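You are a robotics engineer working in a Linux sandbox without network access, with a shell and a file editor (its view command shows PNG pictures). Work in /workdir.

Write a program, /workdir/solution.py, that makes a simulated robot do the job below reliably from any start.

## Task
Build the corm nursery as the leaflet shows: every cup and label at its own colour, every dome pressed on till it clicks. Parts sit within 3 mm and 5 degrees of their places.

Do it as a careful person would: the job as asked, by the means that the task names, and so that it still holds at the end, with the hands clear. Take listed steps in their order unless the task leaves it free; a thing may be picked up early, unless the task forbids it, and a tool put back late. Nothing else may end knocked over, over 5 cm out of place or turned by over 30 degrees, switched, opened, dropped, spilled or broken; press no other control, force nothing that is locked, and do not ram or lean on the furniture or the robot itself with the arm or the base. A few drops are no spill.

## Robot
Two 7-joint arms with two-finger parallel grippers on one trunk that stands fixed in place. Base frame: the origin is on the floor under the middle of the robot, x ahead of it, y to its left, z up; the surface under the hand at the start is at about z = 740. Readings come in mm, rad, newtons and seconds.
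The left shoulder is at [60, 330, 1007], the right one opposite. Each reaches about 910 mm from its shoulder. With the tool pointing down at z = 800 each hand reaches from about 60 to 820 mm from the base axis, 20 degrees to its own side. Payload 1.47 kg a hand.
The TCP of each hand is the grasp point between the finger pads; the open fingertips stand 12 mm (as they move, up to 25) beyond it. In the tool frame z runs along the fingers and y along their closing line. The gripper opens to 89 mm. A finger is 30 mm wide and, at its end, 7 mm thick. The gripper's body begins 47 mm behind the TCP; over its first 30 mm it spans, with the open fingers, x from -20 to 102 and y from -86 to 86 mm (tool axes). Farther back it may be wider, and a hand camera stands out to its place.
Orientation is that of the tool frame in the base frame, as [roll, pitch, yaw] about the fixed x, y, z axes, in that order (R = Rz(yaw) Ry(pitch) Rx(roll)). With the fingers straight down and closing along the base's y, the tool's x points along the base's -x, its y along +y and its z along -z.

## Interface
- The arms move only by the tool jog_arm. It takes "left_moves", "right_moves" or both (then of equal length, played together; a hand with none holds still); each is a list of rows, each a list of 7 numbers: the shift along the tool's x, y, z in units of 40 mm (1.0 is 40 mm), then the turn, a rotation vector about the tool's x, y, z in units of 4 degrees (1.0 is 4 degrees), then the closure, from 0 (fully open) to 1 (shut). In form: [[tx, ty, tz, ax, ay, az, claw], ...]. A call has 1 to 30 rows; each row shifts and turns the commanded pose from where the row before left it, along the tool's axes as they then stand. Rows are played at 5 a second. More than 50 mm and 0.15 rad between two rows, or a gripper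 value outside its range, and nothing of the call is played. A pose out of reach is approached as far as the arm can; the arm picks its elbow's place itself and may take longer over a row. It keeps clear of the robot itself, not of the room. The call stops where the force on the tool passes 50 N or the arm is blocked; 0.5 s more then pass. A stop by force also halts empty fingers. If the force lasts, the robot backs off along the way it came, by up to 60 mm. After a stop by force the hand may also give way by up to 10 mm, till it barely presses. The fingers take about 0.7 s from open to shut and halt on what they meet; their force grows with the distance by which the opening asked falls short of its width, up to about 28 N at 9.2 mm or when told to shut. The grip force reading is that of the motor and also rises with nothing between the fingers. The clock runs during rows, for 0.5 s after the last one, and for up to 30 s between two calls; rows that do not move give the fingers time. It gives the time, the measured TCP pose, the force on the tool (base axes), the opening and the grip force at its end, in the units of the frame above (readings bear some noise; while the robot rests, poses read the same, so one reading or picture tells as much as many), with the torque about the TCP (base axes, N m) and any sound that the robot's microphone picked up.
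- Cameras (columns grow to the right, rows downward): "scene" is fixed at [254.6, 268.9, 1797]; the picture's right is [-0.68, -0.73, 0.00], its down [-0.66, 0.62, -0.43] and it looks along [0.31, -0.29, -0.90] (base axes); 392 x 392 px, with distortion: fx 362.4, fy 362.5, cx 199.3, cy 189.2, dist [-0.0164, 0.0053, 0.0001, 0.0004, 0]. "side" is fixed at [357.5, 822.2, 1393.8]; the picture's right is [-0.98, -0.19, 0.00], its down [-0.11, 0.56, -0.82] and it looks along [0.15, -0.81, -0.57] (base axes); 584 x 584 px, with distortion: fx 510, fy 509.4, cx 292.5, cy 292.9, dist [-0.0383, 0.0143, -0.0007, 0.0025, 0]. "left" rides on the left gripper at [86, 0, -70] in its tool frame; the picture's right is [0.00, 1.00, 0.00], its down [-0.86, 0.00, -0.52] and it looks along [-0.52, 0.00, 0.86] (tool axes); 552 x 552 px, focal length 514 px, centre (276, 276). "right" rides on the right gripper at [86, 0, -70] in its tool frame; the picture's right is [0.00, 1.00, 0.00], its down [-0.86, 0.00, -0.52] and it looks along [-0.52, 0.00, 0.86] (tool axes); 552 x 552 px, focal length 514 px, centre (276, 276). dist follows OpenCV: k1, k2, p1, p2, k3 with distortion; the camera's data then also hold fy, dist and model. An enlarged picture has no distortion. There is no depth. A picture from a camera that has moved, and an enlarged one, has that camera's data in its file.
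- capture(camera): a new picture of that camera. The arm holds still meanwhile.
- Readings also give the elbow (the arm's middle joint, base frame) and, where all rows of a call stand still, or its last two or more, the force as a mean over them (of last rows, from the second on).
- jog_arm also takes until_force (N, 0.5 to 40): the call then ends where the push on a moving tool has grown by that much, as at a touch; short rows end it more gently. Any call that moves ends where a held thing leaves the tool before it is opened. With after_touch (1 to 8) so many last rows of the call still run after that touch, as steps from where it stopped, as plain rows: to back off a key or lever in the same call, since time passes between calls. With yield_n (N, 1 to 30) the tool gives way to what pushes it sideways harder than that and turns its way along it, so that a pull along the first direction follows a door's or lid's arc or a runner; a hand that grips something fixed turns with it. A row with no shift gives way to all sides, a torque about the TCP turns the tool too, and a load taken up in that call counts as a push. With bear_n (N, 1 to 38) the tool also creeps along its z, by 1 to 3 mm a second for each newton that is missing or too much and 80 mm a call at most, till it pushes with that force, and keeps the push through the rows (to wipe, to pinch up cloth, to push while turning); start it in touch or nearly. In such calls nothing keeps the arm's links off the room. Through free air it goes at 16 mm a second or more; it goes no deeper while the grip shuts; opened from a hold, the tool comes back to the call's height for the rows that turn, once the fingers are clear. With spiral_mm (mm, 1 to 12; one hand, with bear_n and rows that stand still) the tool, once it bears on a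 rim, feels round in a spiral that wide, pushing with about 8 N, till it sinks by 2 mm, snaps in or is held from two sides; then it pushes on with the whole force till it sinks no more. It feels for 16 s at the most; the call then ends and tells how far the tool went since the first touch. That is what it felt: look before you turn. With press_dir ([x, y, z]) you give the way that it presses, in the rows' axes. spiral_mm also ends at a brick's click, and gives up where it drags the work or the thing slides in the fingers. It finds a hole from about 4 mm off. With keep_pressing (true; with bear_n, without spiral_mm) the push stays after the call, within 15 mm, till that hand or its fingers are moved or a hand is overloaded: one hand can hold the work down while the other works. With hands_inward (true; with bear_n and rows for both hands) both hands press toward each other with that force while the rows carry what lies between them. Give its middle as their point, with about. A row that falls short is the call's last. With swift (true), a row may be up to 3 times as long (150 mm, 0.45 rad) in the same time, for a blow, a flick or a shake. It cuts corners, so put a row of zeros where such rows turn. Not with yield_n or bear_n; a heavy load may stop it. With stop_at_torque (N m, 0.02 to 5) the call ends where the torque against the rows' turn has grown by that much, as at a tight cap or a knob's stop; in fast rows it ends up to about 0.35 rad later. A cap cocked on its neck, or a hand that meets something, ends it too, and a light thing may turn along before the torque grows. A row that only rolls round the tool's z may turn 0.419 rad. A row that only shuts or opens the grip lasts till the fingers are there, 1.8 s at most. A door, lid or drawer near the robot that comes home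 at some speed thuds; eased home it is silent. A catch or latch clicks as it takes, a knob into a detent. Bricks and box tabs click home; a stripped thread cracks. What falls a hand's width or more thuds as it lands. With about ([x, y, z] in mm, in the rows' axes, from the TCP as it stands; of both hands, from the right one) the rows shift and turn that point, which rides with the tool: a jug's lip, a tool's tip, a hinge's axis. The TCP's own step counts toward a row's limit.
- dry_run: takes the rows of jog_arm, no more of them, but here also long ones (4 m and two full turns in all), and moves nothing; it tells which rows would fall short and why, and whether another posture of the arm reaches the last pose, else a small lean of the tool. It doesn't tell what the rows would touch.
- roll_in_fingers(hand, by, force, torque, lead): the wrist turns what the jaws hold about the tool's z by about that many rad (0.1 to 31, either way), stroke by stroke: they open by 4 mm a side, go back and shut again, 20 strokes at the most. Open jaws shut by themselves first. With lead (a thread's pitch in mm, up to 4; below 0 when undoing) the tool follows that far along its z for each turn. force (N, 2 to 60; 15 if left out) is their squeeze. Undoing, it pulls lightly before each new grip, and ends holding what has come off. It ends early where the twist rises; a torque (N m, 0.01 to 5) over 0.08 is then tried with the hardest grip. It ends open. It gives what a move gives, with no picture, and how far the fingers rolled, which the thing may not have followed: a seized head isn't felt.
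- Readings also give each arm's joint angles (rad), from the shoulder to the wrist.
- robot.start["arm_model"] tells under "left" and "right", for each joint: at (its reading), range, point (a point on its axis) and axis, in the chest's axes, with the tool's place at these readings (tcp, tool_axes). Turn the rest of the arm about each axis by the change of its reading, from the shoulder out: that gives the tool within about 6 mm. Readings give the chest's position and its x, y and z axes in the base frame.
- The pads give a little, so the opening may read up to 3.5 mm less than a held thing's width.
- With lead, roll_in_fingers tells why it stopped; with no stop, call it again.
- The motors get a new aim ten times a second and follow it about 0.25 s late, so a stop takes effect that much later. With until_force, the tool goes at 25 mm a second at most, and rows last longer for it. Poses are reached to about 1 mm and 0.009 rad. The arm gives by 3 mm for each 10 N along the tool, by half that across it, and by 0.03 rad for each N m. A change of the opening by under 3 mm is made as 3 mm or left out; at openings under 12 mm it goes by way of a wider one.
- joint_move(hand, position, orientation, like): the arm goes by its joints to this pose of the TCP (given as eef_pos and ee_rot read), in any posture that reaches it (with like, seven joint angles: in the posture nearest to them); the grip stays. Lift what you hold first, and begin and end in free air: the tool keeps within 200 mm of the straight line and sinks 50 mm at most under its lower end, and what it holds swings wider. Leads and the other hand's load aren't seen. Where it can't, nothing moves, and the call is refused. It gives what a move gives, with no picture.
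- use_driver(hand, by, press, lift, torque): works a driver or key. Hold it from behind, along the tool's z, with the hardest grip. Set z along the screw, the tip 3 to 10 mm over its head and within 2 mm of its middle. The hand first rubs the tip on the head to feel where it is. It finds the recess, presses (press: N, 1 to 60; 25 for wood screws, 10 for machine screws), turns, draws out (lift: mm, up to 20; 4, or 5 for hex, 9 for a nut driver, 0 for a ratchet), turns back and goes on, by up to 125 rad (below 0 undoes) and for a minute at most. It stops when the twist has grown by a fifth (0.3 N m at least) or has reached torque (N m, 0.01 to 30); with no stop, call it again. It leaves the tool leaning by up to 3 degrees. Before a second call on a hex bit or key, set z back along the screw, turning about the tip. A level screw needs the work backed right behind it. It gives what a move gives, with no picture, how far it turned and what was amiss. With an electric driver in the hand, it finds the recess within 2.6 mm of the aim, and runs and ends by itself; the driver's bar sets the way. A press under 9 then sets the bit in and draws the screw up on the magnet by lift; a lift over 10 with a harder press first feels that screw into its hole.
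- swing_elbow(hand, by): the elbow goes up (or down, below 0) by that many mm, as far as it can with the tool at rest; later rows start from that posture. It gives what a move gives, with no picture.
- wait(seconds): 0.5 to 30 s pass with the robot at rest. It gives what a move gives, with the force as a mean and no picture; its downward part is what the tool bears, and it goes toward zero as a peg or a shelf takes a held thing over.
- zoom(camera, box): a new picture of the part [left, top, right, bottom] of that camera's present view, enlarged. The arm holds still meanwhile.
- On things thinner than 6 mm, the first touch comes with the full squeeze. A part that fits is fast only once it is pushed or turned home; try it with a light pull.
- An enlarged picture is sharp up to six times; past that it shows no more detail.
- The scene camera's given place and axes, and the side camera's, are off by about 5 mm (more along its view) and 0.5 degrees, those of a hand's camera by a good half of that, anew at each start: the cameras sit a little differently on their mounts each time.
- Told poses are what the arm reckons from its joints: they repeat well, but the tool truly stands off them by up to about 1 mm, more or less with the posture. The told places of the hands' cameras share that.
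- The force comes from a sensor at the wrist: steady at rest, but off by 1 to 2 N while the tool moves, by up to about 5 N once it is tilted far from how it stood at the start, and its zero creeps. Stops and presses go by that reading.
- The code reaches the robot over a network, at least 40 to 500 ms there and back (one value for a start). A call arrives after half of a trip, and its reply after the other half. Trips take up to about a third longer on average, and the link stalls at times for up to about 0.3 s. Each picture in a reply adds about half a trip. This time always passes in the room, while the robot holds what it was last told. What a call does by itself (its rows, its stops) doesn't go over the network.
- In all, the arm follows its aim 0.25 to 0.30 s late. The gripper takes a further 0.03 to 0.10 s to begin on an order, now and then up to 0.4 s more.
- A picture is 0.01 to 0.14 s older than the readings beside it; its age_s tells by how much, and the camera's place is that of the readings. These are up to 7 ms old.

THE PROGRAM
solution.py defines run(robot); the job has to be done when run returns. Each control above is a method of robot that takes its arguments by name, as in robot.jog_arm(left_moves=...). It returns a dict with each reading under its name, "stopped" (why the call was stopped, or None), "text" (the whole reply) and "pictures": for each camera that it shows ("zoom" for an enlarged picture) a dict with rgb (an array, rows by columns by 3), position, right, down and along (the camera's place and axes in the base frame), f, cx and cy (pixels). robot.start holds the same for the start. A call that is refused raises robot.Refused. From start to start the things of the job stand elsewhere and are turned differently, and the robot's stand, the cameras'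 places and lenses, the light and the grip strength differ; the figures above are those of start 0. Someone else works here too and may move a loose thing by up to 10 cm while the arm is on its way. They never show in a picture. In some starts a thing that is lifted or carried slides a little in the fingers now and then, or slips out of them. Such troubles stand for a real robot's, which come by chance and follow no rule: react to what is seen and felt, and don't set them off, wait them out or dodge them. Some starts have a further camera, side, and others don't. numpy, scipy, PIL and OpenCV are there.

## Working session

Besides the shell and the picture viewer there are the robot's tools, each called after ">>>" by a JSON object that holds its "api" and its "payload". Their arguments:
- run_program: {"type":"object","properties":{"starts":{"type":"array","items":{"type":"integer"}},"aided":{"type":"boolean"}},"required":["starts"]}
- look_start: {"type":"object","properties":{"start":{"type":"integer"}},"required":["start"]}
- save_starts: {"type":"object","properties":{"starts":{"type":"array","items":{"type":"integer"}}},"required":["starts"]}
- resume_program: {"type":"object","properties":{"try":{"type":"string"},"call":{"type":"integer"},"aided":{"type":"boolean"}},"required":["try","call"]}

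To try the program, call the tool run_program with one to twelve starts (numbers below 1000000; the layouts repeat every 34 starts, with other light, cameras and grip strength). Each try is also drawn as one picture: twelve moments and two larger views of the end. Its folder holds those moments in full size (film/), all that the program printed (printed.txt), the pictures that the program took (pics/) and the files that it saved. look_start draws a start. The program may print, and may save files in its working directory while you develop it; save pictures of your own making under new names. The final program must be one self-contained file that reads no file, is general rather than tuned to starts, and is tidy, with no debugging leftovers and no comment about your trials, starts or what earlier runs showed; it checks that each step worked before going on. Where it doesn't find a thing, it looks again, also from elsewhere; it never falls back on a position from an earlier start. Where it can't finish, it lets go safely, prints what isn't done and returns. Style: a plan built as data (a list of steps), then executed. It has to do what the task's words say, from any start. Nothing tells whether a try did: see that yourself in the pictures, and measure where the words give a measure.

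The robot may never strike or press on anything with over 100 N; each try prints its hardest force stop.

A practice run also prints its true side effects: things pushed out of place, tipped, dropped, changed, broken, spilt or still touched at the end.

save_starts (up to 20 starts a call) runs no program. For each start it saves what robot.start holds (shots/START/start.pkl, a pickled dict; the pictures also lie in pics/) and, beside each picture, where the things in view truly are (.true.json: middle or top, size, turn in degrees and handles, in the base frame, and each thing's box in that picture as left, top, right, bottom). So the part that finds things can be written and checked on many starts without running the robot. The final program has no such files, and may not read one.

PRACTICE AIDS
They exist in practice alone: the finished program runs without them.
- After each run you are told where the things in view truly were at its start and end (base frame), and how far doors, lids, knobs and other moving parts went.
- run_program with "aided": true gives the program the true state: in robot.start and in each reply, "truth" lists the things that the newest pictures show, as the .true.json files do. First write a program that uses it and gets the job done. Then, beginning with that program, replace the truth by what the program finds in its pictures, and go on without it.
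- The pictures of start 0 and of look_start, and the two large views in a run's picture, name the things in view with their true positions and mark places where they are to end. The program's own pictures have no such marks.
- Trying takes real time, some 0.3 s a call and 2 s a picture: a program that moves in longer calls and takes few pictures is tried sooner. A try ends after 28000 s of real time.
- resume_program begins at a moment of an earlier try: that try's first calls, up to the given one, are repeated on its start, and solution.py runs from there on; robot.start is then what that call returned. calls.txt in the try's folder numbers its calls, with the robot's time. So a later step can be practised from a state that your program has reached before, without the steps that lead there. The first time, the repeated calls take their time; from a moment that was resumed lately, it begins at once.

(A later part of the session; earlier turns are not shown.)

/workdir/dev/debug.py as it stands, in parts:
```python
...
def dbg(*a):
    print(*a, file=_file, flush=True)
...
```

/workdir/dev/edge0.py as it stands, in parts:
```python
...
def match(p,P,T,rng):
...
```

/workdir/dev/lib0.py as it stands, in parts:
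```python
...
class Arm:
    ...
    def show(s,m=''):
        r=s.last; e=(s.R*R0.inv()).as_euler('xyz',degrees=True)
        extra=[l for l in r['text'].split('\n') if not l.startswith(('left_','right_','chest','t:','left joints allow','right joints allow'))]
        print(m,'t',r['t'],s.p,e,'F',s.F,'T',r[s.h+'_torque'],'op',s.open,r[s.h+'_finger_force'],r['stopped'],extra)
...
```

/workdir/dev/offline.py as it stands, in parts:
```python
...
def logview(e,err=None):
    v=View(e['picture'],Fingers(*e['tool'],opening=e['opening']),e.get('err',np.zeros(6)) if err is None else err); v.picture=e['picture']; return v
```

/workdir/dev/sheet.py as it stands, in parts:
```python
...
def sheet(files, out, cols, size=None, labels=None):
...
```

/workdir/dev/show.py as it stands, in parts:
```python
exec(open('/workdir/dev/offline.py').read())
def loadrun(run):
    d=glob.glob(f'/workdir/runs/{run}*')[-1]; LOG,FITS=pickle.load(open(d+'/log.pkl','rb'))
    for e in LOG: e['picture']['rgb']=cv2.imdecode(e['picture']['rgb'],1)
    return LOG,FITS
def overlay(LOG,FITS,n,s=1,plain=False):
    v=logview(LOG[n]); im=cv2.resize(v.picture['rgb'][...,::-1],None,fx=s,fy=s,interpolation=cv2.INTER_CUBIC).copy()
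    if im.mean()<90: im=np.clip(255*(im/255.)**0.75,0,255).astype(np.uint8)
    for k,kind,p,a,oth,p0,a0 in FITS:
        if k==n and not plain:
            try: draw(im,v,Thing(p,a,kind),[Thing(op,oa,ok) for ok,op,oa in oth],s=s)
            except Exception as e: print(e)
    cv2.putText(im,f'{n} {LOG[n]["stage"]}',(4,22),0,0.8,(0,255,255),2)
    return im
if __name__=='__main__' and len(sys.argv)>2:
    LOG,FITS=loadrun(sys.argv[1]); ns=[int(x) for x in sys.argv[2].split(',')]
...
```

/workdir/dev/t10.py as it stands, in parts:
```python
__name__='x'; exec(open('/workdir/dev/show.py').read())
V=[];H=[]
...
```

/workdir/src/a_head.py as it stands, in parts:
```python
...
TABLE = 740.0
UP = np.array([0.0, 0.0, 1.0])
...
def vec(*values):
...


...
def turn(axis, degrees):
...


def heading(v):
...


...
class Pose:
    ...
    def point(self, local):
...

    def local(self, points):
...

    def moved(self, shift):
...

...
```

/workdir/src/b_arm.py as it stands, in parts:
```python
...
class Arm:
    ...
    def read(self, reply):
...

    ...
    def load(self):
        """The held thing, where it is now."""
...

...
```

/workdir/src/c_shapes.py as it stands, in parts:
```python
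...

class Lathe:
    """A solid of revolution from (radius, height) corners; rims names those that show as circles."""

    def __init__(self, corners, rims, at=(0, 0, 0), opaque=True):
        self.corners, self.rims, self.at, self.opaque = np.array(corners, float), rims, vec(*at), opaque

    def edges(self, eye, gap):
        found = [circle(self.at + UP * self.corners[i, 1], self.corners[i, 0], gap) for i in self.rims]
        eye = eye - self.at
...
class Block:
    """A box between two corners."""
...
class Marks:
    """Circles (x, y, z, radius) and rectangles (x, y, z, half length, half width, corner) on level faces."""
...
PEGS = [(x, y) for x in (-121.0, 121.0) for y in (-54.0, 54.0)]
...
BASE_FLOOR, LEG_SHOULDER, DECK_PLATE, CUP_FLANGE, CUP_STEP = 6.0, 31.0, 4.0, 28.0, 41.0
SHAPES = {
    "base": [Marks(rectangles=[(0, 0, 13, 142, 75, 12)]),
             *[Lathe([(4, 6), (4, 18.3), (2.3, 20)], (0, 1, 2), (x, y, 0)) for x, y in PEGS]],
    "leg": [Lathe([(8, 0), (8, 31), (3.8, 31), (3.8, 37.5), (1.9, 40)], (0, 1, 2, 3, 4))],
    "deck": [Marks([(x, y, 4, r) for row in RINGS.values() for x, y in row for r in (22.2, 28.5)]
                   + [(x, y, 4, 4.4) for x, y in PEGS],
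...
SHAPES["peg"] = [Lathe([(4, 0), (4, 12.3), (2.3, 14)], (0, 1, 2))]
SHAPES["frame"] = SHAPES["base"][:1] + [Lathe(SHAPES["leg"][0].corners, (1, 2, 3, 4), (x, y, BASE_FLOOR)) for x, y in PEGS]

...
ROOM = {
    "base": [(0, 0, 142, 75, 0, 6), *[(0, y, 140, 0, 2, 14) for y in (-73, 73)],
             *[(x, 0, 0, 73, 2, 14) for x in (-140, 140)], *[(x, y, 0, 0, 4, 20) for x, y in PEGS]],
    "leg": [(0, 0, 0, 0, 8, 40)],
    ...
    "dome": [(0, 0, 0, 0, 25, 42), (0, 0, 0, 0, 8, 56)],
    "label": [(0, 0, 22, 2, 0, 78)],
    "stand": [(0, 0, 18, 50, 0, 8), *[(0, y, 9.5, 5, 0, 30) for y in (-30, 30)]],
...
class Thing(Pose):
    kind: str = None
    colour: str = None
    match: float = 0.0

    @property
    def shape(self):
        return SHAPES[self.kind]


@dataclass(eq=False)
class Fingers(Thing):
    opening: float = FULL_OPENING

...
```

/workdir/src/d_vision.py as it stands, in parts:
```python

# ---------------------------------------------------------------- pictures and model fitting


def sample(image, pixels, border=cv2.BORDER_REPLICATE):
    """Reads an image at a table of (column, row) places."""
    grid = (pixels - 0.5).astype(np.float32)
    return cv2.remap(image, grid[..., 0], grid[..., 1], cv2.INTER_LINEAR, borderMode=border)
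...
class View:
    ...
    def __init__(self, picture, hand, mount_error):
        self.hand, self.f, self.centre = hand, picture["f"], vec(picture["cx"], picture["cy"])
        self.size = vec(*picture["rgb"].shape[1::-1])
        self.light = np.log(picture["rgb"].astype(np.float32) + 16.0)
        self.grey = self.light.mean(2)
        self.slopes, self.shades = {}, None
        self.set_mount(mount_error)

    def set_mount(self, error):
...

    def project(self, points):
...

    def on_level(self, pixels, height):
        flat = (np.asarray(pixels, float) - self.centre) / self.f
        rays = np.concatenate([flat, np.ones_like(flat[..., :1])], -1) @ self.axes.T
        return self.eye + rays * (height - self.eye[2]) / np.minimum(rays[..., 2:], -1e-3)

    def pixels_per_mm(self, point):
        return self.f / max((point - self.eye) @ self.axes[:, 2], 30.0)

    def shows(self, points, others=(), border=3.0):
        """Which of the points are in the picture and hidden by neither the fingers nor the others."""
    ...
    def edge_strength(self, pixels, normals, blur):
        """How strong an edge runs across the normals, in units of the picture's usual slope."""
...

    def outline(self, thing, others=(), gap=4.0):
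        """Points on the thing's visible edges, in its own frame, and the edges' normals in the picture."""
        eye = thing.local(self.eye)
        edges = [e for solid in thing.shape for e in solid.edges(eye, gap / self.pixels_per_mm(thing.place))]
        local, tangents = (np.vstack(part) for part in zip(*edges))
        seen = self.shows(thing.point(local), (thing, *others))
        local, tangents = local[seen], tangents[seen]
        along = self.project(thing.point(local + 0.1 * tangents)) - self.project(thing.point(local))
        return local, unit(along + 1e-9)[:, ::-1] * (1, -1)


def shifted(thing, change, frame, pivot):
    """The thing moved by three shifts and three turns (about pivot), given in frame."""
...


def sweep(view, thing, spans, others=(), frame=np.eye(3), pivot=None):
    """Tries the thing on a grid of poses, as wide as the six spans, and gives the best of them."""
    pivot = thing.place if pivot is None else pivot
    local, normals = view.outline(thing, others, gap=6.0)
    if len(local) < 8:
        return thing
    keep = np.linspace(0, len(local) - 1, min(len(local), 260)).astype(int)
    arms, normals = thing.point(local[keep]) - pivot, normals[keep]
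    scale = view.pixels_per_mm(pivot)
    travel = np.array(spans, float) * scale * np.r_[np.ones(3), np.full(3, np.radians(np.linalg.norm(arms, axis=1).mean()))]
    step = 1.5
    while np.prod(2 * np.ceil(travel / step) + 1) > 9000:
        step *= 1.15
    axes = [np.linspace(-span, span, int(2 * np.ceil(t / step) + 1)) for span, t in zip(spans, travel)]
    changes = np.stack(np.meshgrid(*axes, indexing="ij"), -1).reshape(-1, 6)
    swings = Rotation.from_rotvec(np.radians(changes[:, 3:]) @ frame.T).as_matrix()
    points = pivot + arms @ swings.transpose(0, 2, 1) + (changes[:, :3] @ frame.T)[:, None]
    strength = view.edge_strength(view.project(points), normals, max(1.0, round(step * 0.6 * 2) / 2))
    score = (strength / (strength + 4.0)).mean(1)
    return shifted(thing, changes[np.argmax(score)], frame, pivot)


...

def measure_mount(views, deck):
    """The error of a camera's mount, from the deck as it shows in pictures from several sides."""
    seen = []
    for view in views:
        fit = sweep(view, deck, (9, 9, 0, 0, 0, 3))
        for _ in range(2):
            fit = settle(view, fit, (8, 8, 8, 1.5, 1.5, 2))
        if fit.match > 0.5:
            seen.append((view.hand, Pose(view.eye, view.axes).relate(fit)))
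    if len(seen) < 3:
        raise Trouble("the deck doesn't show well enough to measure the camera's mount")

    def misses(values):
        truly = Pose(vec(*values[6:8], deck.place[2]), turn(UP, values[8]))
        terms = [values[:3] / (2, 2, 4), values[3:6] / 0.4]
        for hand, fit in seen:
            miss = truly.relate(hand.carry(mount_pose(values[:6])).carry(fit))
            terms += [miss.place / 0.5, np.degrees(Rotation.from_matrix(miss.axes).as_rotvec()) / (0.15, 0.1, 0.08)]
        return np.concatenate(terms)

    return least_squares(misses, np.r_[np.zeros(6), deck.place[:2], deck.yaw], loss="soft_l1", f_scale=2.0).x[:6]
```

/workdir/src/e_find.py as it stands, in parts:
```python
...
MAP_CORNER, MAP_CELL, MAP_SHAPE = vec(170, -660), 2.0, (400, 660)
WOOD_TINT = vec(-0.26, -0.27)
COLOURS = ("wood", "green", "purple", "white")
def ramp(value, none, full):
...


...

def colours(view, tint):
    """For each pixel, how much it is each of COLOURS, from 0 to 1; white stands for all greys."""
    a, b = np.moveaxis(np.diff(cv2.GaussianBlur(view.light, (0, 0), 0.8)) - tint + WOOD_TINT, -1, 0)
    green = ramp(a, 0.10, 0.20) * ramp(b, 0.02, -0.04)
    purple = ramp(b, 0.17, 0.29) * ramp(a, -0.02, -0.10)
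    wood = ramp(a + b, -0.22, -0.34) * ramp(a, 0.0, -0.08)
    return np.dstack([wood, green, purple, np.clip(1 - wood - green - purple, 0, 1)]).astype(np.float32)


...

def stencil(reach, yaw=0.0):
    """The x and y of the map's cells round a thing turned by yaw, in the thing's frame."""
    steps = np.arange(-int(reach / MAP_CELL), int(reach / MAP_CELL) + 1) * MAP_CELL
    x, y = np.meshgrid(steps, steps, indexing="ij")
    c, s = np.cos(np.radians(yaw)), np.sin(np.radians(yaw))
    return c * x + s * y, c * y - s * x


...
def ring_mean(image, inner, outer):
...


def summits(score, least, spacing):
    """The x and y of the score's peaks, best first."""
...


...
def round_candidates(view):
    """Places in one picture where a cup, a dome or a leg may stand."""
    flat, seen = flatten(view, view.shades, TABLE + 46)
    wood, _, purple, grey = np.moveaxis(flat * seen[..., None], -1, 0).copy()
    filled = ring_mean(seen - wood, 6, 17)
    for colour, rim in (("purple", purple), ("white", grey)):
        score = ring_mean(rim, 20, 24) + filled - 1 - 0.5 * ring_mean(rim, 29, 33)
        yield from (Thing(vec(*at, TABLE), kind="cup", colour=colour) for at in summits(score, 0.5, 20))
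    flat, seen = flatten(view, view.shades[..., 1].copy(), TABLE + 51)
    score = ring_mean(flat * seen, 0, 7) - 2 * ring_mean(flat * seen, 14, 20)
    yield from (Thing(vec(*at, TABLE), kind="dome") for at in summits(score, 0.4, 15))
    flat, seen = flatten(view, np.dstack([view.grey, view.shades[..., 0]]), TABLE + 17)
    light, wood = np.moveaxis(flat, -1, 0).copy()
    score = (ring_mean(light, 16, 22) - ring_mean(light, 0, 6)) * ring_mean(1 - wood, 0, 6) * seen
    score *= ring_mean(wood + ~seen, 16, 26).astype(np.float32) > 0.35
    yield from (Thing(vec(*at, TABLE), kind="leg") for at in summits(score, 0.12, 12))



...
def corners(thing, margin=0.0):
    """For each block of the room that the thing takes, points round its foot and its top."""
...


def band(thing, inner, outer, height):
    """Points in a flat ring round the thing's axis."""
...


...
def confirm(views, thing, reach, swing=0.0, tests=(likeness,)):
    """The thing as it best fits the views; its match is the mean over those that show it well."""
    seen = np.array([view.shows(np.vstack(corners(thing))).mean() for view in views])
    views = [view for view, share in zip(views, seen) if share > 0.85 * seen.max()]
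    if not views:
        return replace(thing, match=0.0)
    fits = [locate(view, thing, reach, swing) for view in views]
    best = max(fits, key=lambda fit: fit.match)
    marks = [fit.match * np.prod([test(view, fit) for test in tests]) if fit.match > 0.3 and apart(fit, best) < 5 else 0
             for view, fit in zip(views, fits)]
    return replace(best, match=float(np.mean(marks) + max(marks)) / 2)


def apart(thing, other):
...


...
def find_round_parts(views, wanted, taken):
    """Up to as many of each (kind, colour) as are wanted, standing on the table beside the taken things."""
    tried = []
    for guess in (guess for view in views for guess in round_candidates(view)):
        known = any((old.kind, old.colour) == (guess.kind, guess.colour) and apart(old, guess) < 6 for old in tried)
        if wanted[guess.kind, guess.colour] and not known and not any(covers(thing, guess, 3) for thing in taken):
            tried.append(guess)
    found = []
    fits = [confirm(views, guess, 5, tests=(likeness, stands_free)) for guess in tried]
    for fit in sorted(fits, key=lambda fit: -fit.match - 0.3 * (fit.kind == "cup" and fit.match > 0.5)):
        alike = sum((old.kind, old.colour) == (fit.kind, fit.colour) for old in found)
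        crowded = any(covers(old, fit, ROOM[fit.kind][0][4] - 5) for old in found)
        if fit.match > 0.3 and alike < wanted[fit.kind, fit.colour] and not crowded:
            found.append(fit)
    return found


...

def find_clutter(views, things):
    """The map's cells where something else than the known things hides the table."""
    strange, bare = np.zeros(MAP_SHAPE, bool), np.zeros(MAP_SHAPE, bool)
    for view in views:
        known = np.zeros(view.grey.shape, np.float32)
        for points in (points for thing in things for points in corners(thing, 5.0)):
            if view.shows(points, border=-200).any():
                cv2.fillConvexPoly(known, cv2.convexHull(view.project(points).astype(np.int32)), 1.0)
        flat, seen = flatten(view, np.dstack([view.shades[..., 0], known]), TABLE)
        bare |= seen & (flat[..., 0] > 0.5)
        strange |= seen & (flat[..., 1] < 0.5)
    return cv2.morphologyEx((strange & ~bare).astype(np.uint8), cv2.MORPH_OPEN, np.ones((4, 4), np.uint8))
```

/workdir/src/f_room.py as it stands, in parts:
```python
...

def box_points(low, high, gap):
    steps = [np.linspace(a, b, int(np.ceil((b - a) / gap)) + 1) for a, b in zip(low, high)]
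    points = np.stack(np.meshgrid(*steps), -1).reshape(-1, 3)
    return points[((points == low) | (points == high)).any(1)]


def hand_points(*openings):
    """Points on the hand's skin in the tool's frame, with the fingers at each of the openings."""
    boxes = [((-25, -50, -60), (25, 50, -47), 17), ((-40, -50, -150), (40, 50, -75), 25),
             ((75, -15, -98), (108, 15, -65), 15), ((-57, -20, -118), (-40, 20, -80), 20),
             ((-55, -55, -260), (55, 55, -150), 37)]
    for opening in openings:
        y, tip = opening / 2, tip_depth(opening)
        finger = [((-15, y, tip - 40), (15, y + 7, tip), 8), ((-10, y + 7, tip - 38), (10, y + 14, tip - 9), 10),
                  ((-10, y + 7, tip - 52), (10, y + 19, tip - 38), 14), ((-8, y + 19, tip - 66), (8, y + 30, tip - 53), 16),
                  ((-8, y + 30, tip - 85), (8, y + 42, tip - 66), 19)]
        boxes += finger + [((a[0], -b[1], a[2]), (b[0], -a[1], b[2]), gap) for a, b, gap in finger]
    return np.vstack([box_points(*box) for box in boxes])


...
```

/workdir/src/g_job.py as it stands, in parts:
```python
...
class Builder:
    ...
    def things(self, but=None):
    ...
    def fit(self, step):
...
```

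View /workdir/tmp/a.png

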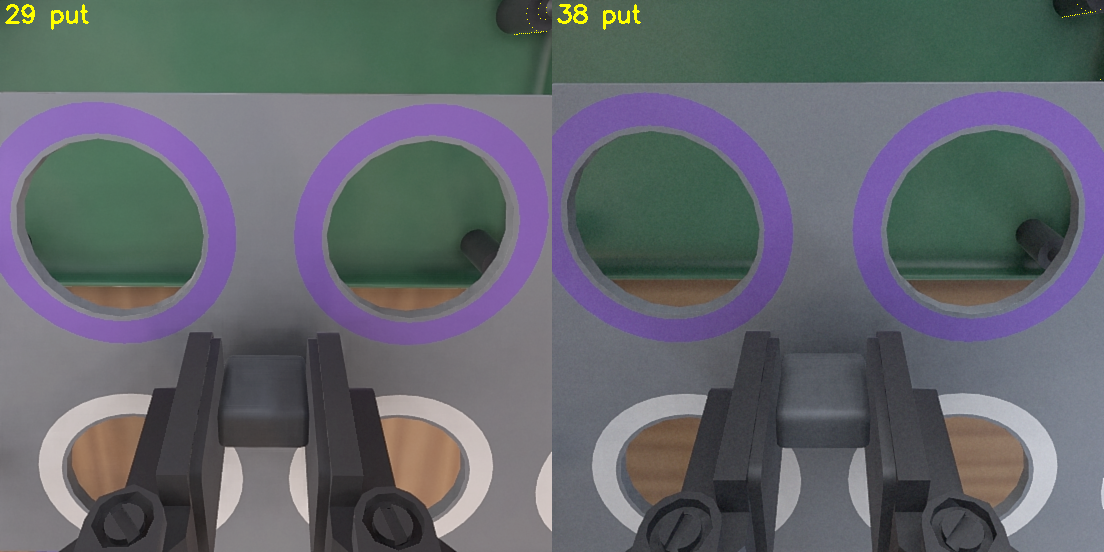

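```bash
cd /workdir && for s in 44 48; do grep -B3 -A3 "left the tool; the commanded pose is now the measured one.\]" runs/016_start$s/dbg.txt | cut -c1-215 | grep -v "^put\|^!!\|^recover\|until_force"; done; grep -A1 "take_stock" runs/016_start44/dbg.txt | grep -o "leg [-0-9,]* [0-9.]*" | tr '\n' ';'; grep -c . runs/016_start44/dbg.txt; grep -h "heard" runs/016_start4[46]/dbg.txt | cut -c1-200 | head -9; grep "look" runs/016_start44/dbg.txt | tail -12 | cut -c1-60;  grep "look" runs/016_start48/dbg.txt | tail -4 | cut -c1-60
```

```text
    t128 3r {} (464.1 -350.0 781.8 yaw -0.1 lean 20.1) off [0.5  0.73 0.24] F [0.3, 0.5, 0.3] op 16.0 []
    t132 18r {} (348.9 -147.8 839.3 yaw 8.2 lean 20.0) off [ 26.87 -47.62  23.47] F [0.3, 0.2, 0.4] op 0.0 ['stopped in row 12 (right hand): the held thing left the tool; the commanded pose is now the measured one']
    t134 3r {} (348.9 -147.7 839.3 yaw 8.2 lean 20.0) off [0.  0.1 0. ] F [0.5, 0.3, 0.8] op 7.9 []
--
    t247 3r {} (422.5 -291.5 783.0 yaw 0.0 lean 20.1) off [0.19 0.06 1.25] F [0.5, -0.4, 2.2] op 15.7 []
    t250 20r {} (421.3 -289.5 847.8 yaw -0.1 lean 20.2) off [ 100.2  -293.05   30.75] F [0.1, 0.0, 0.6] op 0.0 ['stopped in row 6 (right hand): the held thing left the tool; the commanded pose is now the measured on
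    t252 3r {} (420.9 -289.3 847.8 yaw 0.0 lean 20.2) off [-0.4  0.2  0. ] F [0.0, 0.1, 0.6] op 7.9 []
    t508 3r {} (391.4 328.0 792.2 yaw 0.0 lean 0.1) off [ 0.19  0.01 -0.07] F [0.0, 0.3, 0.2] op 49.2 []
    t510 25r {} (398.4 300.2 895.3 yaw -9.2 lean 0.1) off [-74.61 275.36   4.07] F [0.2, 0.2, -0.2] op 0.0 ['heard: thud', 'stopped in row 8 (left hand): the held thing left the tool; the commanded pose is now the m
    t512 3r {} (398.6 300.2 895.4 yaw -9.2 lean 0.2) off [0.2 0.  0.1] F [0.0, 0.5, 0.0] op 8.0 []
leg 428,-292 0.78;leg 469,-351 0.76;leg 458,-236 0.71;leg 493,-298 0.68;leg 428,-292 0.79;leg 493,-298 0.72;leg 459,-236 0.71;leg 428,-292 0.76;leg 458,-236 0.73;leg 392,-234 0.35;leg 348,-97 0.00;leg 392,-234 0.32;leg 349,-96 0.00;leg 349,12 0.00;leg 591,-94 0.00;leg 392,-234 0.35;leg 349,-97 0.00;leg 349,11 0.00;leg 591,-97 0.00;leg 349,-96 0.00;leg 348,12 0.00;leg 591,-95 0.00;214
    t539 10r {'bear_n': 20} (524.8 35.7 863.6 yaw 9.7 lean 0.6) off [0.6 1.8 6.9] F [-5.5, -4.1, 19.2] op 16.0 ['heard: snap']
    t573 10r {'bear_n': 20} (521.6 -33.8 863.4 yaw 9.3 lean 0.6) off [1.5  0.9  6.45] F [-3.7, -3.7, 19.6] op 16.0 ['heard: snap']
    t606 10r {'bear_n': 20} (522.1 -104.2 863.1 yaw -0.6 lean 0.2) off [1.1  0.3  6.49] F [-4.0, -2.8, 18.2] op 16.0 ['heard: snap']
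    t639 10r {'bear_n': 20} (595.2 35.5 863.5 yaw 9.8 lean 0.7) off [3.1  2.3  5.47] F [-3.3, -3.1, 20.0] op 16.0 ['heard: snap']
    t675 10r {'bear_n': 20} (595.9 -34.4 863.5 yaw -0.2 lean 0.5) off [1.4  1.   6.84] F [-4.5, -3.5, 19.5] op 16.0 ['heard: snap']
    t710 10r {'bear_n': 20} (595.5 -104.8 864.0 yaw -0.6 lean 0.7) off [1.8  1.2  6.63] F [-5.0, -2.5, 18.9] op 16.0 ['heard: snap']
  look 58 right (680.5 -330.0 1146.6 yaw -0.1 lean 30.0)
  look 59 right (671.2 -50.3 1145.6 yaw -0.1 lean 30.0)
  look 60 right (415.3 -49.9 1153.9 yaw 0.0 lean 21.1)
  look 61 right (392.4 -240.3 827.6 yaw 99.8 lean 20.0)
  look 62 left (414.8 330.1 1153.8 yaw 0.0 lean 21.1)
  look 63 left (680.6 330.4 1145.9 yaw 0.1 lean 29.8)
  look 64 left (670.2 50.5 1146.0 yaw 0.1 lean 29.8)
  look 65 left (415.1 50.2 1153.1 yaw 0.0 lean 21.4)
  look 66 right (414.2 -330.2 1153.3 yaw 0.2 lean 21.1)
  look 67 right (680.6 -330.4 1147.1 yaw 0.1 lean 30.1)
  look 68 right (670.8 -50.1 1145.7 yaw 0.1 lean 30.1)
  look 69 right (415.1 -49.8 1154.1 yaw 0.1 lean 20.9)
  look 77 right (414.7 -330.1 1154.2 yaw -0.2 lean 21.0)
  look 78 right (681.1 -330.9 1146.1 yaw -0.3 lean 29.8)
  look 79 right (670.6 -50.5 1146.0 yaw -0.3 lean 29.7)
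  look 80 right (415.4 -50.5 1153.0 yaw 0.0 lean 21.3)
```

```bash
cd /workdir && cat > dev/t11.py <<'EOF'
__name__='x'; exec(open('/workdir/dev/show.py').read())
V=[]
for run in ('016_start46','016_start48','016_start45','016_start43','016_start47'):
    LOG,FITS=loadrun(run)
    pegs={k:(p,a) for k,kind,p,a,*_ in FITS if kind=='peg' and LOG[k]['stage']=='put'}
    for k,kind,p,a,oth,p0,a0 in FITS:
        if kind=='base' and k in pegs:
            b=Thing(p,a,'base'); q=b.local(pegs[k][0]); near=vec(np.sign(q[0])*121,np.sign(q[1])*54,6)
            V.append((logview(LOG[k]),b.moved(pegs[k][0]-b.point(near)),[Thing(op,oa,ok) for ok,op,oa in oth]))
print(len(V))
ds=np.arange(-8,3.1,0.5); print('     ',' '.join(f'{d:4.1f}' for d in ds))
for z in (0,2,4,6,8,10,12,13,14,15,16):
    row=[]
    for d in ds:
        SHAPES['x']=[Marks(rectangles=[(0,0,z,142+d,75+d,14)])]; r=[]
        for v,b,o in V:
            t=replace(b,kind='x'); l,n=v.outline(t,o); s=v.edge_strength(v.project(t.point(l))[None],n[None],1.2)[0]; r.append(np.mean(s/(s+4)))
        row.append(np.mean(r))
    print(f'{z:4d} ',' '.join(f'{100*x:4.0f}' for x in row))
v,b,o=V[1]; cv2.imwrite('tmp/a.png',np.clip(255*(v.picture['rgb'][:400,:,::-1]/255.)**0.7,0,255).astype(np.uint8))
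EOF
python3 dev/t11.py; python3 -c "
import pickle;s=pickle.load(open('/workdir/shots/0/start.pkl','rb'));m=s['arm_model'];print(m['left']['range'],m['right']['range'])"
```

```text
20
      -8.0 -7.5 -7.0 -6.5 -6.0 -5.5 -5.0 -4.5 -4.0 -3.5 -3.0 -2.5 -2.0 -1.5 -1.0 -0.5  0.0  0.5  1.0  1.5  2.0  2.5  3.0
   0    14   14   16   22   26   30   33   45   47   40   37   46   51   53   57   58   53   44   39   42   42   39   35
   2    14   16   20   25   29   31   30   40   45   41   41   48   53   54   53   54   54   50   44   43   41   35   30
   4    14   19   23   27   30   30   28   35   45   45   45   50   53   52   48   54   59   56   46   42   37   31   29
   6    17   22   26   28   29   28   27   32   47   47   48   49   50   50   51   57   61   59   46   40   34   29   29
   8    19   24   27   27   27   26   28   34   47   50   49   44   49   54   55   57   62   60   46   38   31   28   28
  10    21   24   27   25   25   27   33   35   43   50   46   43   54   59   55   55   61   60   48   37   29   27   23
  12    21   23   25   25   27   31   35   35   35   47   47   50   58   58   53   51   61   63   51   33   26   20   17
  13    21   22   24   26   29   33   36   33   30   46   50   54   59   57   51   50   62   65   51   30   22   17   17
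  14    21   20   23   27   30   34   35   30   27   48   55   56   58   55   50   51   64   66   50   27   18   16   16
  15    19   20   23   30   32   34   34   26   26   50   59   57   56   53   49   52   65   67   47   22   16   16   17
  16    18   20   25   31   33   34   31   22   28   53   61   57   53   51   48   55   67   66   41   18   15   16   17
[[-3.05433, 3.05433], [-2.02458, 2.05949], [-3.05433, 3.05433], [-0.05236, 3.15905], [-3.05433, 3.05433], [-1.65806, 3.10669], [-3.05433, 3.05433]] [[-3.05433, 3.05433], [-2.02458, 2.05949], [-3.05433, 3.05433], [-0.05236, 3.15905], [-3.05433, 3.05433], [-1.65806, 3.10669], [-3.05433, 3.05433]]
```

View /workdir/tmp/a.png

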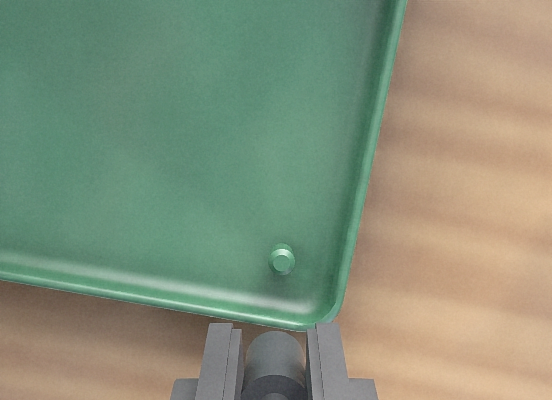

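```bash
cd /workdir && cat > dev/stats.py <<'EOF'
import sys,glob,re,collections,numpy as np
S=collections.defaultdict(list)
for f in sum((glob.glob(f'runs/{p}*/dbg.txt') for p in sys.argv[1:]),[]):
    stage=None; n=0
    for l in open(f):
        if not l.startswith(' '): stage=l.split()[0] if l.split() else stage; cur=l.strip()
        m=re.match(r'\s+fit v(\S+) (\w+) \(.*lean ([\d.]+)\) d \[(.*)\] r \[(.*)\] m ([\d.]+)',l)
        if m: S[stage,m[2]].append((float(m[6]),np.abs(np.array(m[4].split(),float)).max(),float(m[3]),f.split('/')[1][4:]+':'+m[1]))
for k,v in sorted(S.items()):
    a=np.array([x[:3] for x in v]); w=sorted(v)[:3]
    print(k,len(v),'m',np.percentile(a[:,0],[5,50]).round(2),'d',np.percentile(a[:,1],[50,100]).round(1),'lean',np.percentile(a[:,2],[50,100]).round(1),[(x[0],x[3]) for x in w])
EOF
python3 dev/stats.py 016
```

```text
('check', 'base') 23 m [0.86 0.97] d [0.2 0.4] lean [0. 0.] [(0.74, 'start43:27'), (0.86, 'start43:21'), (0.89, 'start44:42')]
('check', 'cup') 17 m [0.5  0.81] d [0.3 0.9] lean [0.2 0.3] [(0.41, 'start46:64'), (0.52, 'start46:67'), (0.55, 'start46:61')]
('check', 'deck') 21 m [0.69 0.86] d [0.2 0.7] lean [0.  1.4] [(0.18, 'start48:32'), (0.69, 'start48:44'), (0.76, 'start46:43')]
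('check', 'dome') 6 m [0.61 0.69] d [0.3 0.5] lean [0.1 0.2] [(0.59, 'start46:64'), (0.66, 'start46:61'), (0.67, 'start46:67')]
('check', 'frame') 2 m [1. 1.] d [0.3 0.5] lean [0. 0.] [(1.0, 'start46:31'), (1.0, 'start48:32')]
('check', 'label') 2 m [0.95 0.96] d [0.5 0.6] lean [0.4 0.5] [(0.95, 'start46:73'), (0.97, 'start46:70')]
('check', 'leg') 23 m [0.24 0.78] d [0.4 1.4] lean [0.4 1.1] [(0.21, 'start43:24'), (0.22, 'start48:24'), (0.41, 'start48:18')]
('check', 'peg') 23 m [0. 0.] d [0.  0.2] lean [0. 0.] [(0.0, 'start43:18'), (0.0, 'start43:21'), (0.0, 'start43:24')]
('pick', 'cup') 12 m [0.84 0.88] d [0.2 0.3] lean [0. 0.] [(0.83, 'start46:32'), (0.84, 'start48:33'), (0.85, 'start48:39')]
('pick', 'deck') 5 m [0.63 0.94] d [0.2 0.4] lean [0. 0.] [(0.56, 'start47:28'), (0.89, 'start48:28'), (0.94, 'start45:28')]
('pick', 'dome') 6 m [0.68 0.83] d [0.3 0.3] lean [0. 0.] [(0.64, 'start46:62'), (0.8, 'start46:53'), (0.83, 'start46:56')]
('pick', 'label') 2 m [0.75 0.79] d [0.3 0.3] lean [0. 0.] [(0.75, 'start46:71'), (0.83, 'start46:68')]
('pick', 'leg') 28 m [0.36 0.87] d [0.2 0.7] lean [0. 0.] [(0.31, 'start44:43'), (0.35, 'start44:52'), (0.38, 'start44:61')]
('pick', 'stand') 2 m [0.86 0.88] d [0.1 0.2] lean [0. 0.] [(0.86, 'start46:71'), (0.91, 'start46:68')]
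('put', 'base') 23 m [0.66 0.79] d [0.3 0.7] lean [0. 0.] [(0.63, 'start47:26'), (0.66, 'start45:17'), (0.69, 'start48:17')]
('put', 'cup') 28 m [0.65 0.76] d [0.5 1.5] lean [0.3 0.9] [(0.63, 'start48:37'), (0.65, 'start46:57'), (0.66, 'start46:33')]
('put', 'deck') 41 m [0.75 0.89] d [0.2 3.4] lean [0.1 1.8] [(0.68, 'start48:30'), (0.73, 'start46:72'), (0.75, 'start46:63')]
('put', 'dome') 12 m [0.54 0.64] d [0.7 1. ] lean [0.6 1.6] [(0.51, 'start46:60'), (0.56, 'start46:60'), (0.57, 'start46:63')]
('put', 'frame') 11 m [0.62 0.74] d [0.1 1.2] lean [0. 0.] [(0.61, 'start47:39'), (0.64, 'start47:38'), (0.71, 'start45:30')]
('put', 'label') 4 m [0.74 0.78] d [0.3 1. ] lean [0.6 2.5] [(0.74, 'start46:72'), (0.75, 'start46:69'), (0.81, 'start46:72')]
('put', 'leg') 46 m [0.46 0.78] d [0.6 1.1] lean [ 0.4 12. ] [(0.34, 'start48:17'), (0.39, 'start48:26'), (0.46, 'start48:23')]
('put', 'peg') 23 m [0.52 0.72] d [0.1 0.4] lean [0. 0.] [(0.46, 'start45:26'), (0.51, 'start43:17'), (0.58, 'start43:26')]
```

```bash
cd /workdir && python3 - <<'EOF'
__name__='x'; exec(open('/workdir/dev/show.py').read())
out=[]
for run,n,k in (('016_start43',24,'leg'),('016_start48',32,'deck'),('016_start44',43,'leg'),('016_start48',77,'-')):
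    LOG,FITS=loadrun(run); im=overlay(LOG,[f for f in FITS if f[1]==k],n); out.append(im)
sheet(out,'tmp/a.png',2)
EOF
```

```text
(no output)
```

View /workdir/tmp/a.png

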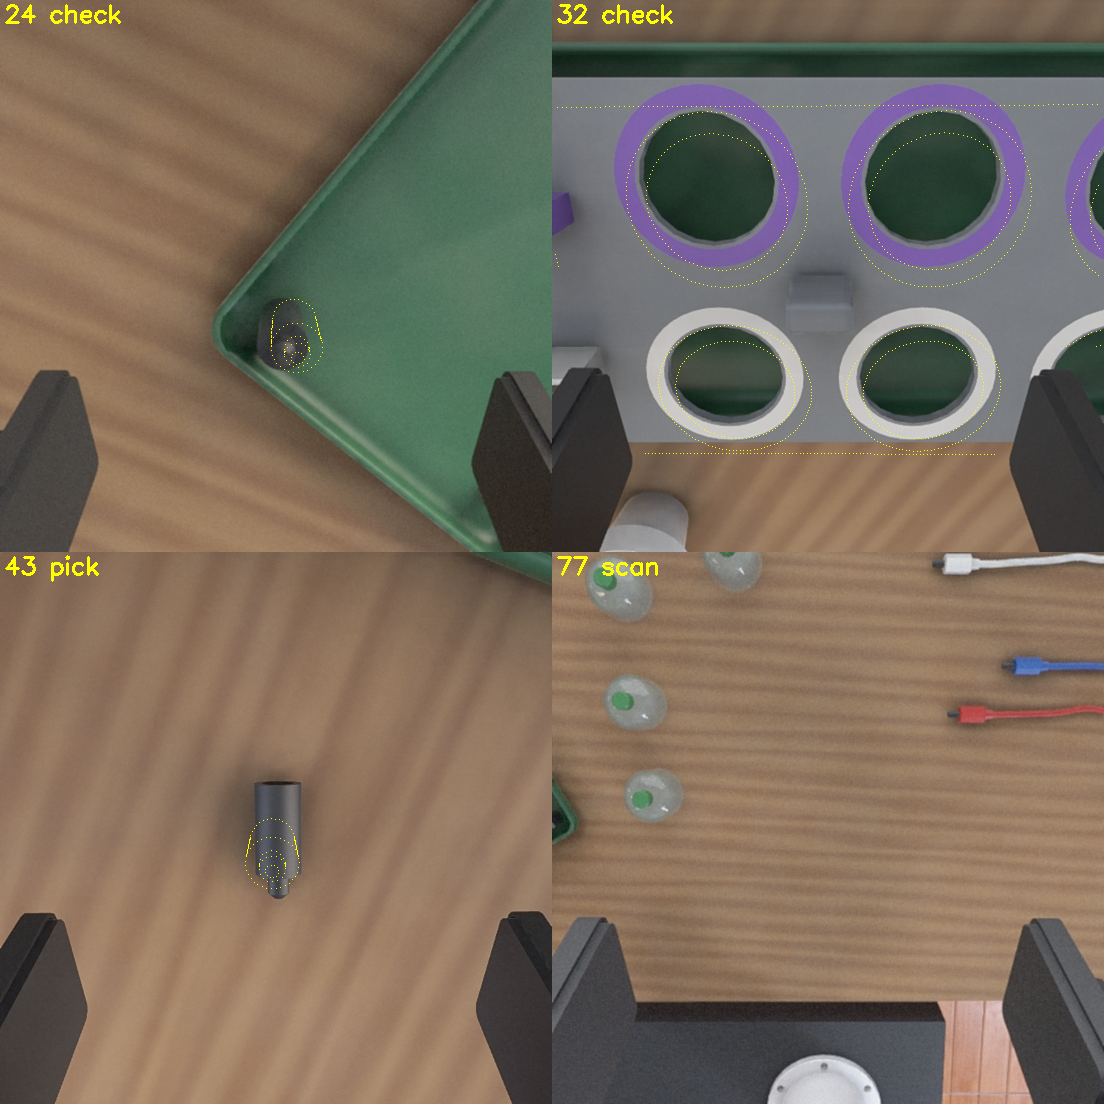

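```bash
cd /workdir && python3 - <<'EOF'
p='src/c_shapes.py'; s=open(p).read()
s=s.replace('''[Marks(rectangles=[(0, 0, 13, 142, 75, 12)]),
''','''[Marks(rectangles=[(0, 0, 15.5, 142.2, 75.2, 13), (0, 0, 15.5, 139, 72, 11), (0, 0, 1, 141.6, 74.6, 13)]),
             Block((-141.5, -74.5, 0), (141.5, 74.5, 5.9), shows=False),
''')
s=s.replace('SHAPES["base"][:1] + [Lathe(SHAPES["leg"][0].corners, (1, 2, 3, 4), (x, y, BASE_FLOOR)) for x, y in PEGS]','SHAPES["base"][:2] + [Lathe(SHAPES["leg"][0].corners, (0, 1, 2, 3, 4), (x, y, BASE_FLOOR))\n                                        for x, y in PEGS]')
s=s.replace("(0, y, 140, 0, 2, 14)","(0, y, 140, 0, 2, 16)").replace("(x, 0, 0, 73, 2, 14)","(x, 0, 0, 73, 2, 16)")
s=s.replace('''    "label": [(0, 0, 22, 2, 0, 78)],''','''    "label": [(0, 0, 22, 2, 0, 78)],''')
s=s.replace('''    @property
    def shape(self):
        return SHAPES[self.kind]
''','''    @property
    def shape(self):
        return SHAPES[self.kind]

    @property
    def sort(self):
        return self.kind, self.colour
''')
open(p,'w').write(s)

p='src/d_vision.py'; s=open(p).read()
old=s[s.index("def sweep("):s.index("def measure_mount")]
new='''def sweep(views, thing, spans, others=(), frame=np.eye(3), pivot=None, step=1.5):
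    """Tries the thing on a grid of poses, as wide as the six spans, and gives the best of them."""
    pivot = thing.place if pivot is None else pivot
    outlines = [(view, *view.outline(thing, others, gap=max(6.0, 1.5 * step), most=260 // len(views))) for view in views]
    count = sum(len(local) for _, local, _ in outlines)
    if count < FEWEST_POINTS:
        return replace(thing, match=0.0)
    lever = np.mean(np.linalg.norm(thing.point(np.vstack([local for _, local, _ in outlines])) - pivot, axis=1))
    travel = np.array(spans, float) * views[0].pixels_per_mm(pivot) * np.repeat([1.0, np.radians(lever)], 3)
    while np.prod(2 * np.ceil(travel / step) + 1) > 9000:
        step *= 1.15
    axes = [np.linspace(-span, span, int(2 * np.ceil(t / step) + 1)) for span, t in zip(spans, travel)]
    changes = np.stack(np.meshgrid(*axes, indexing="ij"), -1).reshape(-1, 6)
    swings = Rotation.from_rotvec(np.radians(changes[:, 3:]) @ frame.T).as_matrix().transpose(0, 2, 1)
    score = np.zeros(len(changes))
    for view, local, normals in (outline for outline in outlines if len(outline[1])):
        points = pivot + (thing.point(local) - pivot) @ swings + (changes[:, :3] @ frame.T)[:, None]
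        strength = view.edge_strength(view.project(points), normals, max(1.0, round(step * 1.2) / 2))
        score += (strength / (strength + 4.0)).sum(1) / count
    return replace(shifted(thing, changes[np.argmax(score)], frame, pivot), match=float(score.max()))


def settle(views, thing, play, others=(), frame=np.eye(3), pivot=None):
    """Draws the thing's edges onto those in the pictures, within the play of its six freedoms.

    The result's match is the share of its visible edges that the pictures bear out.
    """
    pivot = thing.place if pivot is None else pivot
    stiffness = 4.0 / np.maximum(np.array(play, float), 1e-4) ** 2
    change, now = np.zeros(6), thing
    for reach in (6.0, 4.0, 3.0, 2.0, 2.0):
        outlines = [(view, *view.outline(now, others)) for view in views]
        if sum(len(local) for _, local, _ in outlines) < FEWEST_POINTS:
            return replace(thing, match=0.0)
        edges = [(view, local, normals, *view.nearest_edges(now.point(local), normals, reach))
                 for view, local, normals in outlines if len(local)]
        for _ in range(4):
            normal, pull, borne = np.diag(stiffness), -stiffness * change, []
            for view, local, normals, aims, found in edges:
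                points = now.point(local)
                pixels = view.project(points)
                miss = ((aims - pixels) * normals).sum(1)
                slope = np.stack([((view.project(points + 0.01 * a) - pixels) * normals).sum(1) / 0.01 for a in frame.T], 1)
                jacobian = np.c_[slope, np.radians(np.cross((points - pivot) @ frame - change[:3], slope))]
                weight = found ** 2 / (found ** 2 + 9.0) / (1 + (3 * miss / reach) ** 2) ** 2
                normal, pull = normal + jacobian.T @ (jacobian * weight[:, None]), pull + jacobian.T @ (weight * miss)
                borne.extend((found > 2.0) & (np.abs(miss) < 1.5))
            change = change + np.linalg.solve(normal, pull)
            now = shifted(thing, change, frame, pivot)
    return replace(now, match=float(np.mean(borne)))


def locate(views, thing, reach, swing=0.0, others=()):
    """Finds a thing that has at most been pushed by reach and turned by swing from where it is thought to be."""
    rough = sweep(views, thing, (reach, reach, 0, 0, 0, swing), others)
    return settle(views, rough, (3, 3, 0, 0, 0, min(swing, 3)), others)


'''
s=s.replace(old,new)
s=s.replace("fit = sweep(view, deck,","fit = sweep([view], deck,").replace("fit = settle(view, fit,","fit = settle([view], fit,")
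s=s.replace('''    def outline(self, thing, others=(), gap=4.0):''','''    def nearest_edges(self, points, normals, reach):
        """For each point, the place and the strength of the best edge within reach along its normal."""
        offsets = np.arange(-reach - 0.25, reach + 0.3, 0.25)
        pixels = self.project(points)
        strength = self.edge_strength(pixels[:, None] + offsets[:, None] * normals[:, None], normals[:, None], 1.2)
        peaks = strength[:, 1:-1] * (strength[:, 1:-1] >= strength[:, :-2]) * (strength[:, 1:-1] > strength[:, 2:])
        best = np.argmax(peaks / (peaks + 4.0) * np.exp(-(offsets[1:-1] / reach) ** 2), 1)
        return pixels + offsets[1 + best, None] * normals, peaks[np.arange(len(best)), best]

    def outline(self, thing, others=(), gap=4.0, most=2000):''')
s=s.replace('''        seen = self.shows(thing.point(local), (thing, *others))
        local, tangents = local[seen], tangents[seen]
''','''        seen = np.flatnonzero(self.shows(thing.point(local), (thing, *others)))
        seen = seen[np.linspace(0, len(seen) - 1, min(len(seen), most)).astype(int)]
        local, tangents = local[seen], tangents[seen]
''')
s=s.replace('''model fitting


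def sample''','''model fitting

FEWEST_POINTS = 14


def sample''')
s=s.replace('''        self.slopes, self.shades = {}, None
        self.set_mount(mount_error)
''','''        self.slopes, self.shades, self.lime, self.bright = {}, None, None, None
        self.set_mount(mount_error)
        self.free = 1 - self.cover(hand.point(box_points(finger.low, finger.high, 100)) for finger in hand.shape)
''')
old=s[s.index("    def on_level"):s.index("    def pixels_per_mm")]
s=s.replace(old,'''    def cover(self, clouds):
        """A mask of the pixels within the hull of any of the clouds of points."""
        mask = np.zeros(self.grey.shape, np.float32)
        for points in clouds:
            pixels = np.clip(self.project(points), -3000, 3000).astype(np.int32)
            cv2.fillConvexPoly(mask, cv2.convexHull(pixels), 1.0)
        return mask

''')
open(p,'w').write(s)

p='src/f_room.py'; s=open(p).read()
bp=s[s.index("def box_points"):s.index("def hand_points")]
s=s.replace(bp,'')
open(p,'w').write(s)
p='src/c_shapes.py'; s=open(p).read()
s=s.replace("class Lathe:",bp+"class Lathe:")
open(p,'w').write(s)

p='src/e_find.py'; s=open(p).read()
old=s[s.index("def colours("):s.index("def stencil")]
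new='''def sort_colours(view, tint):
    """Tells for each pixel how much it is each of COLOURS (white stands for all greys) or a knob's lime."""
    a, b = np.moveaxis(np.diff(cv2.GaussianBlur(view.light, (0, 0), 0.8)) - tint + WOOD_TINT, -1, 0)
    green = ramp(a, 0.10, 0.20) * ramp(b, 0.02, -0.04)
    purple = ramp(b, 0.17, 0.29) * ramp(a, -0.02, -0.10)
    wood = ramp(a + b, -0.22, -0.34) * ramp(a, 0.0, -0.08)
    view.shades = np.dstack([wood, green, purple, np.clip(1 - wood - green - purple, 0, 1)]).astype(np.float32)
    view.lime = ramp(a - b, 0.45, 0.85) * green
    view.bright = view.grey - np.average(view.grey, weights=wood + 1e-3)


def map_points(height):
    rows, columns = np.indices(MAP_SHAPE)
    return np.dstack([MAP_CORNER[0] + MAP_CELL * rows, MAP_CORNER[1] + MAP_CELL * columns, np.full(MAP_SHAPE, height)])


def flatten(view, image, height):
    """The image laid onto the table's map at this height, and how far it shows each cell."""
    to_camera = view.axes.T @ np.array([(0, MAP_CELL, 0), (MAP_CELL, 0, 0), vec(*MAP_CORNER, height) - view.eye]).T
    lens = np.array([[view.f, 0, view.centre[0] - 0.5], [0, view.f, view.centre[1] - 0.5], [0, 0, 1]])
    return [cv2.warpPerspective(layer.astype(np.float32), lens @ to_camera, MAP_SHAPE[::-1],
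                                flags=cv2.INTER_LINEAR | cv2.WARP_INVERSE_MAP) for layer in (image, view.free)]


'''
s=s.replace(old,new)
s=s.replace("score *= ring_mean(wood + ~seen, 16, 26).astype(np.float32) > 0.35","score *= ring_mean(wood * seen + 1 - seen, 16, 26) > 0.35")
s=s.replace("    score = (ring_mean(light, 16, 22) - ring_mean(light, 0, 6)) * ring_mean(1 - wood, 0, 6) * seen\n","    around = ring_mean(light * seen, 16, 22) / (ring_mean(seen, 16, 22) + 1e-3)\n    score = (around - ring_mean(light, 0, 6)) * ring_mean(1 - wood, 0, 6) * (ring_mean(seen, 0, 8) > 0.99)\n")
s=s.replace("fits = [locate(view, thing, reach, swing) for view in views]","fits = [locate([view], thing, reach, swing) for view in views]")
s=s.replace("(old.kind, old.colour) == (guess.kind, guess.colour)","old.sort == guess.sort").replace("wanted[guess.kind, guess.colour]","wanted[guess.sort]")
s=s.replace("(old.kind, old.colour) == (fit.kind, fit.colour)","old.sort == fit.sort").replace("fit.match > 0.3 and alike < wanted[fit.kind, fit.colour]","fit.match > 0.45 and alike < wanted[fit.sort]")
old=s[s.index("def find_clutter"):]
new='''def strange_pixels(view, things):
    """Where the picture shows neither the table nor one of the things."""
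    known = view.cover(points for thing in things for points in corners(thing, 5.0))
    return (view.shades[..., 0] < 0.5) * (1 - known)


def find_clutter(views, things):
    """The map's cells where something else than the known things hides the table."""
    strange, bare = np.zeros(MAP_SHAPE, bool), np.zeros(MAP_SHAPE, bool)
    for view in views:
        flat, seen = flatten(view, np.dstack([view.shades[..., 0], strange_pixels(view, things)]), TABLE)
        bare |= (seen > 0.99) & (flat[..., 0] > 0.5)
        strange |= (seen > 0.99) & (flat[..., 1] > 0.5)
    return cv2.morphologyEx((strange & ~bare).astype(np.uint8), cv2.MORPH_OPEN, np.ones((4, 4), np.uint8))


# ---------------------------------------------------------------- finding a part that has fallen

# The patch of colour by which a part is told: its height over the part's foot, and its radius.
PATCH = {"leg": (16, 6), "cup": (27, 14), "dome": (49, 6), "label": (64, 10), "deck": (4, 40)}


def patch_colour(view, kind, colour):
    if kind == "dome":
        return view.lime
    if colour == "purple":
        return view.shades[..., 2]
    return view.shades[..., 3] * (ramp(view.bright, -0.3, 0.3) if colour else ramp(view.bright, 0.45, 0.15))


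def look_alikes(things, kind, colour):
    """Clouds of points round whatever else shows the colour of this part's patch."""
    for thing in things:
        if kind == "dome" and thing.kind in ("dome", "cup"):
            yield corners(thing, 3.0)[1][24:] if thing.kind == "cup" else band(thing, 11, 11, 43) + band(thing, 0, 0, 0)[:1] * 0
        elif kind != "dome" and thing.kind not in ("base", "deck") and (colour != "purple" or thing.colour == colour):
            yield from corners(thing, 3.0)


def find_patches(views, ignored, kind, colour, ceiling):
    """Places in space, under the ceiling's heights, where all views that can tell show the part's colour."""
    layers = [np.dstack([patch_colour(view, kind, colour) * (1 - mask), 1 - mask]) for view, mask in zip(views, ignored)]
    best, heights = np.zeros(MAP_SHAPE, np.float32), np.zeros(MAP_SHAPE)
    for height in TABLE + np.arange(3, 140, 4):
        flats = [flatten(view, layer, height) for view, layer in zip(views, layers)]
        shown, told = np.moveaxis(ring_mean(sum(flat * seen[..., None] for flat, seen in flats), 0, PATCH[kind][1]), -1, 0)
        score = (shown / (told + 0.6) - 4e-4 * (height - TABLE)) * (height < ceiling)
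        heights[score > best], best = height, np.maximum(best, score)
    return [vec(*at, heights[tuple(np.round((at - MAP_CORNER) / MAP_CELL).astype(int))]) for at in summits(best, 0.2, 24)]


def attitudes(kind):
    """Ways in which a part may lie, some 15 degrees apart."""
    if kind in ("label", "deck"):
        rolls = (90, 70, 110, 50, 130, 0) if kind == "label" else (0, 15, -15)
        return [turn(UP, yaw) @ turn((1, 0, 0), roll) for yaw in range(0, 360, 15) for roll in rolls]
    return [turn(UP, yaw) @ turn((0, 1, 0), lean) for lean in range(0, 181, 15)
            for yaw in np.linspace(0, 360, max(1, round(24 * np.sin(np.radians(lean)))), endpoint=False)]


def refit(views, thing, others, reach):
    """Fits the thing in all its freedoms, from a pose that is good to about the reach."""
    round_part = thing.kind not in ("label", "deck")
    swing = reach * (0.7 if thing.kind == "deck" else 2.0)
    for freedoms in (sweep, settle, settle):
        thing = freedoms(views, thing, (reach, reach, reach, swing, swing, swing * (not round_part)), others,
                         thing.axes, thing.point((0, 0, PATCH[thing.kind][0])))
    if round_part and thing.lean > 0.1:
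        thing = replace(thing, axes=turn(UP, heading(thing.axes[:, 2])) @ turn((0, 1, 0), thing.lean))
    return thing


def find_pose(views, kind, colour, patch, others):
    """How a part lies, from pictures of it from several sides and the place of its patch."""
    guesses = [Thing(patch - axes[:, 2] * PATCH[kind][0], axes, kind, colour) for axes in attitudes(kind)]
    reach = 5 if kind in ("leg", "dome") else 10
    rough = [sweep(views, guess, (reach, reach, reach, 0, 0, 0), others, step=4.0)
             for guess in guesses if lowest(guess) > TABLE - 16]
    fits = [refit(views, guess, others, 4) for guess in sorted(rough, key=lambda guess: -guess.match)[:8]]
    return max((fit for fit in fits if lowest(fit) > TABLE - 4), key=lambda fit: fit.match, default=None)
'''
s=s.replace(old,new)
open(p,'w').write(s)
EOF
```

```text
(no output)
```

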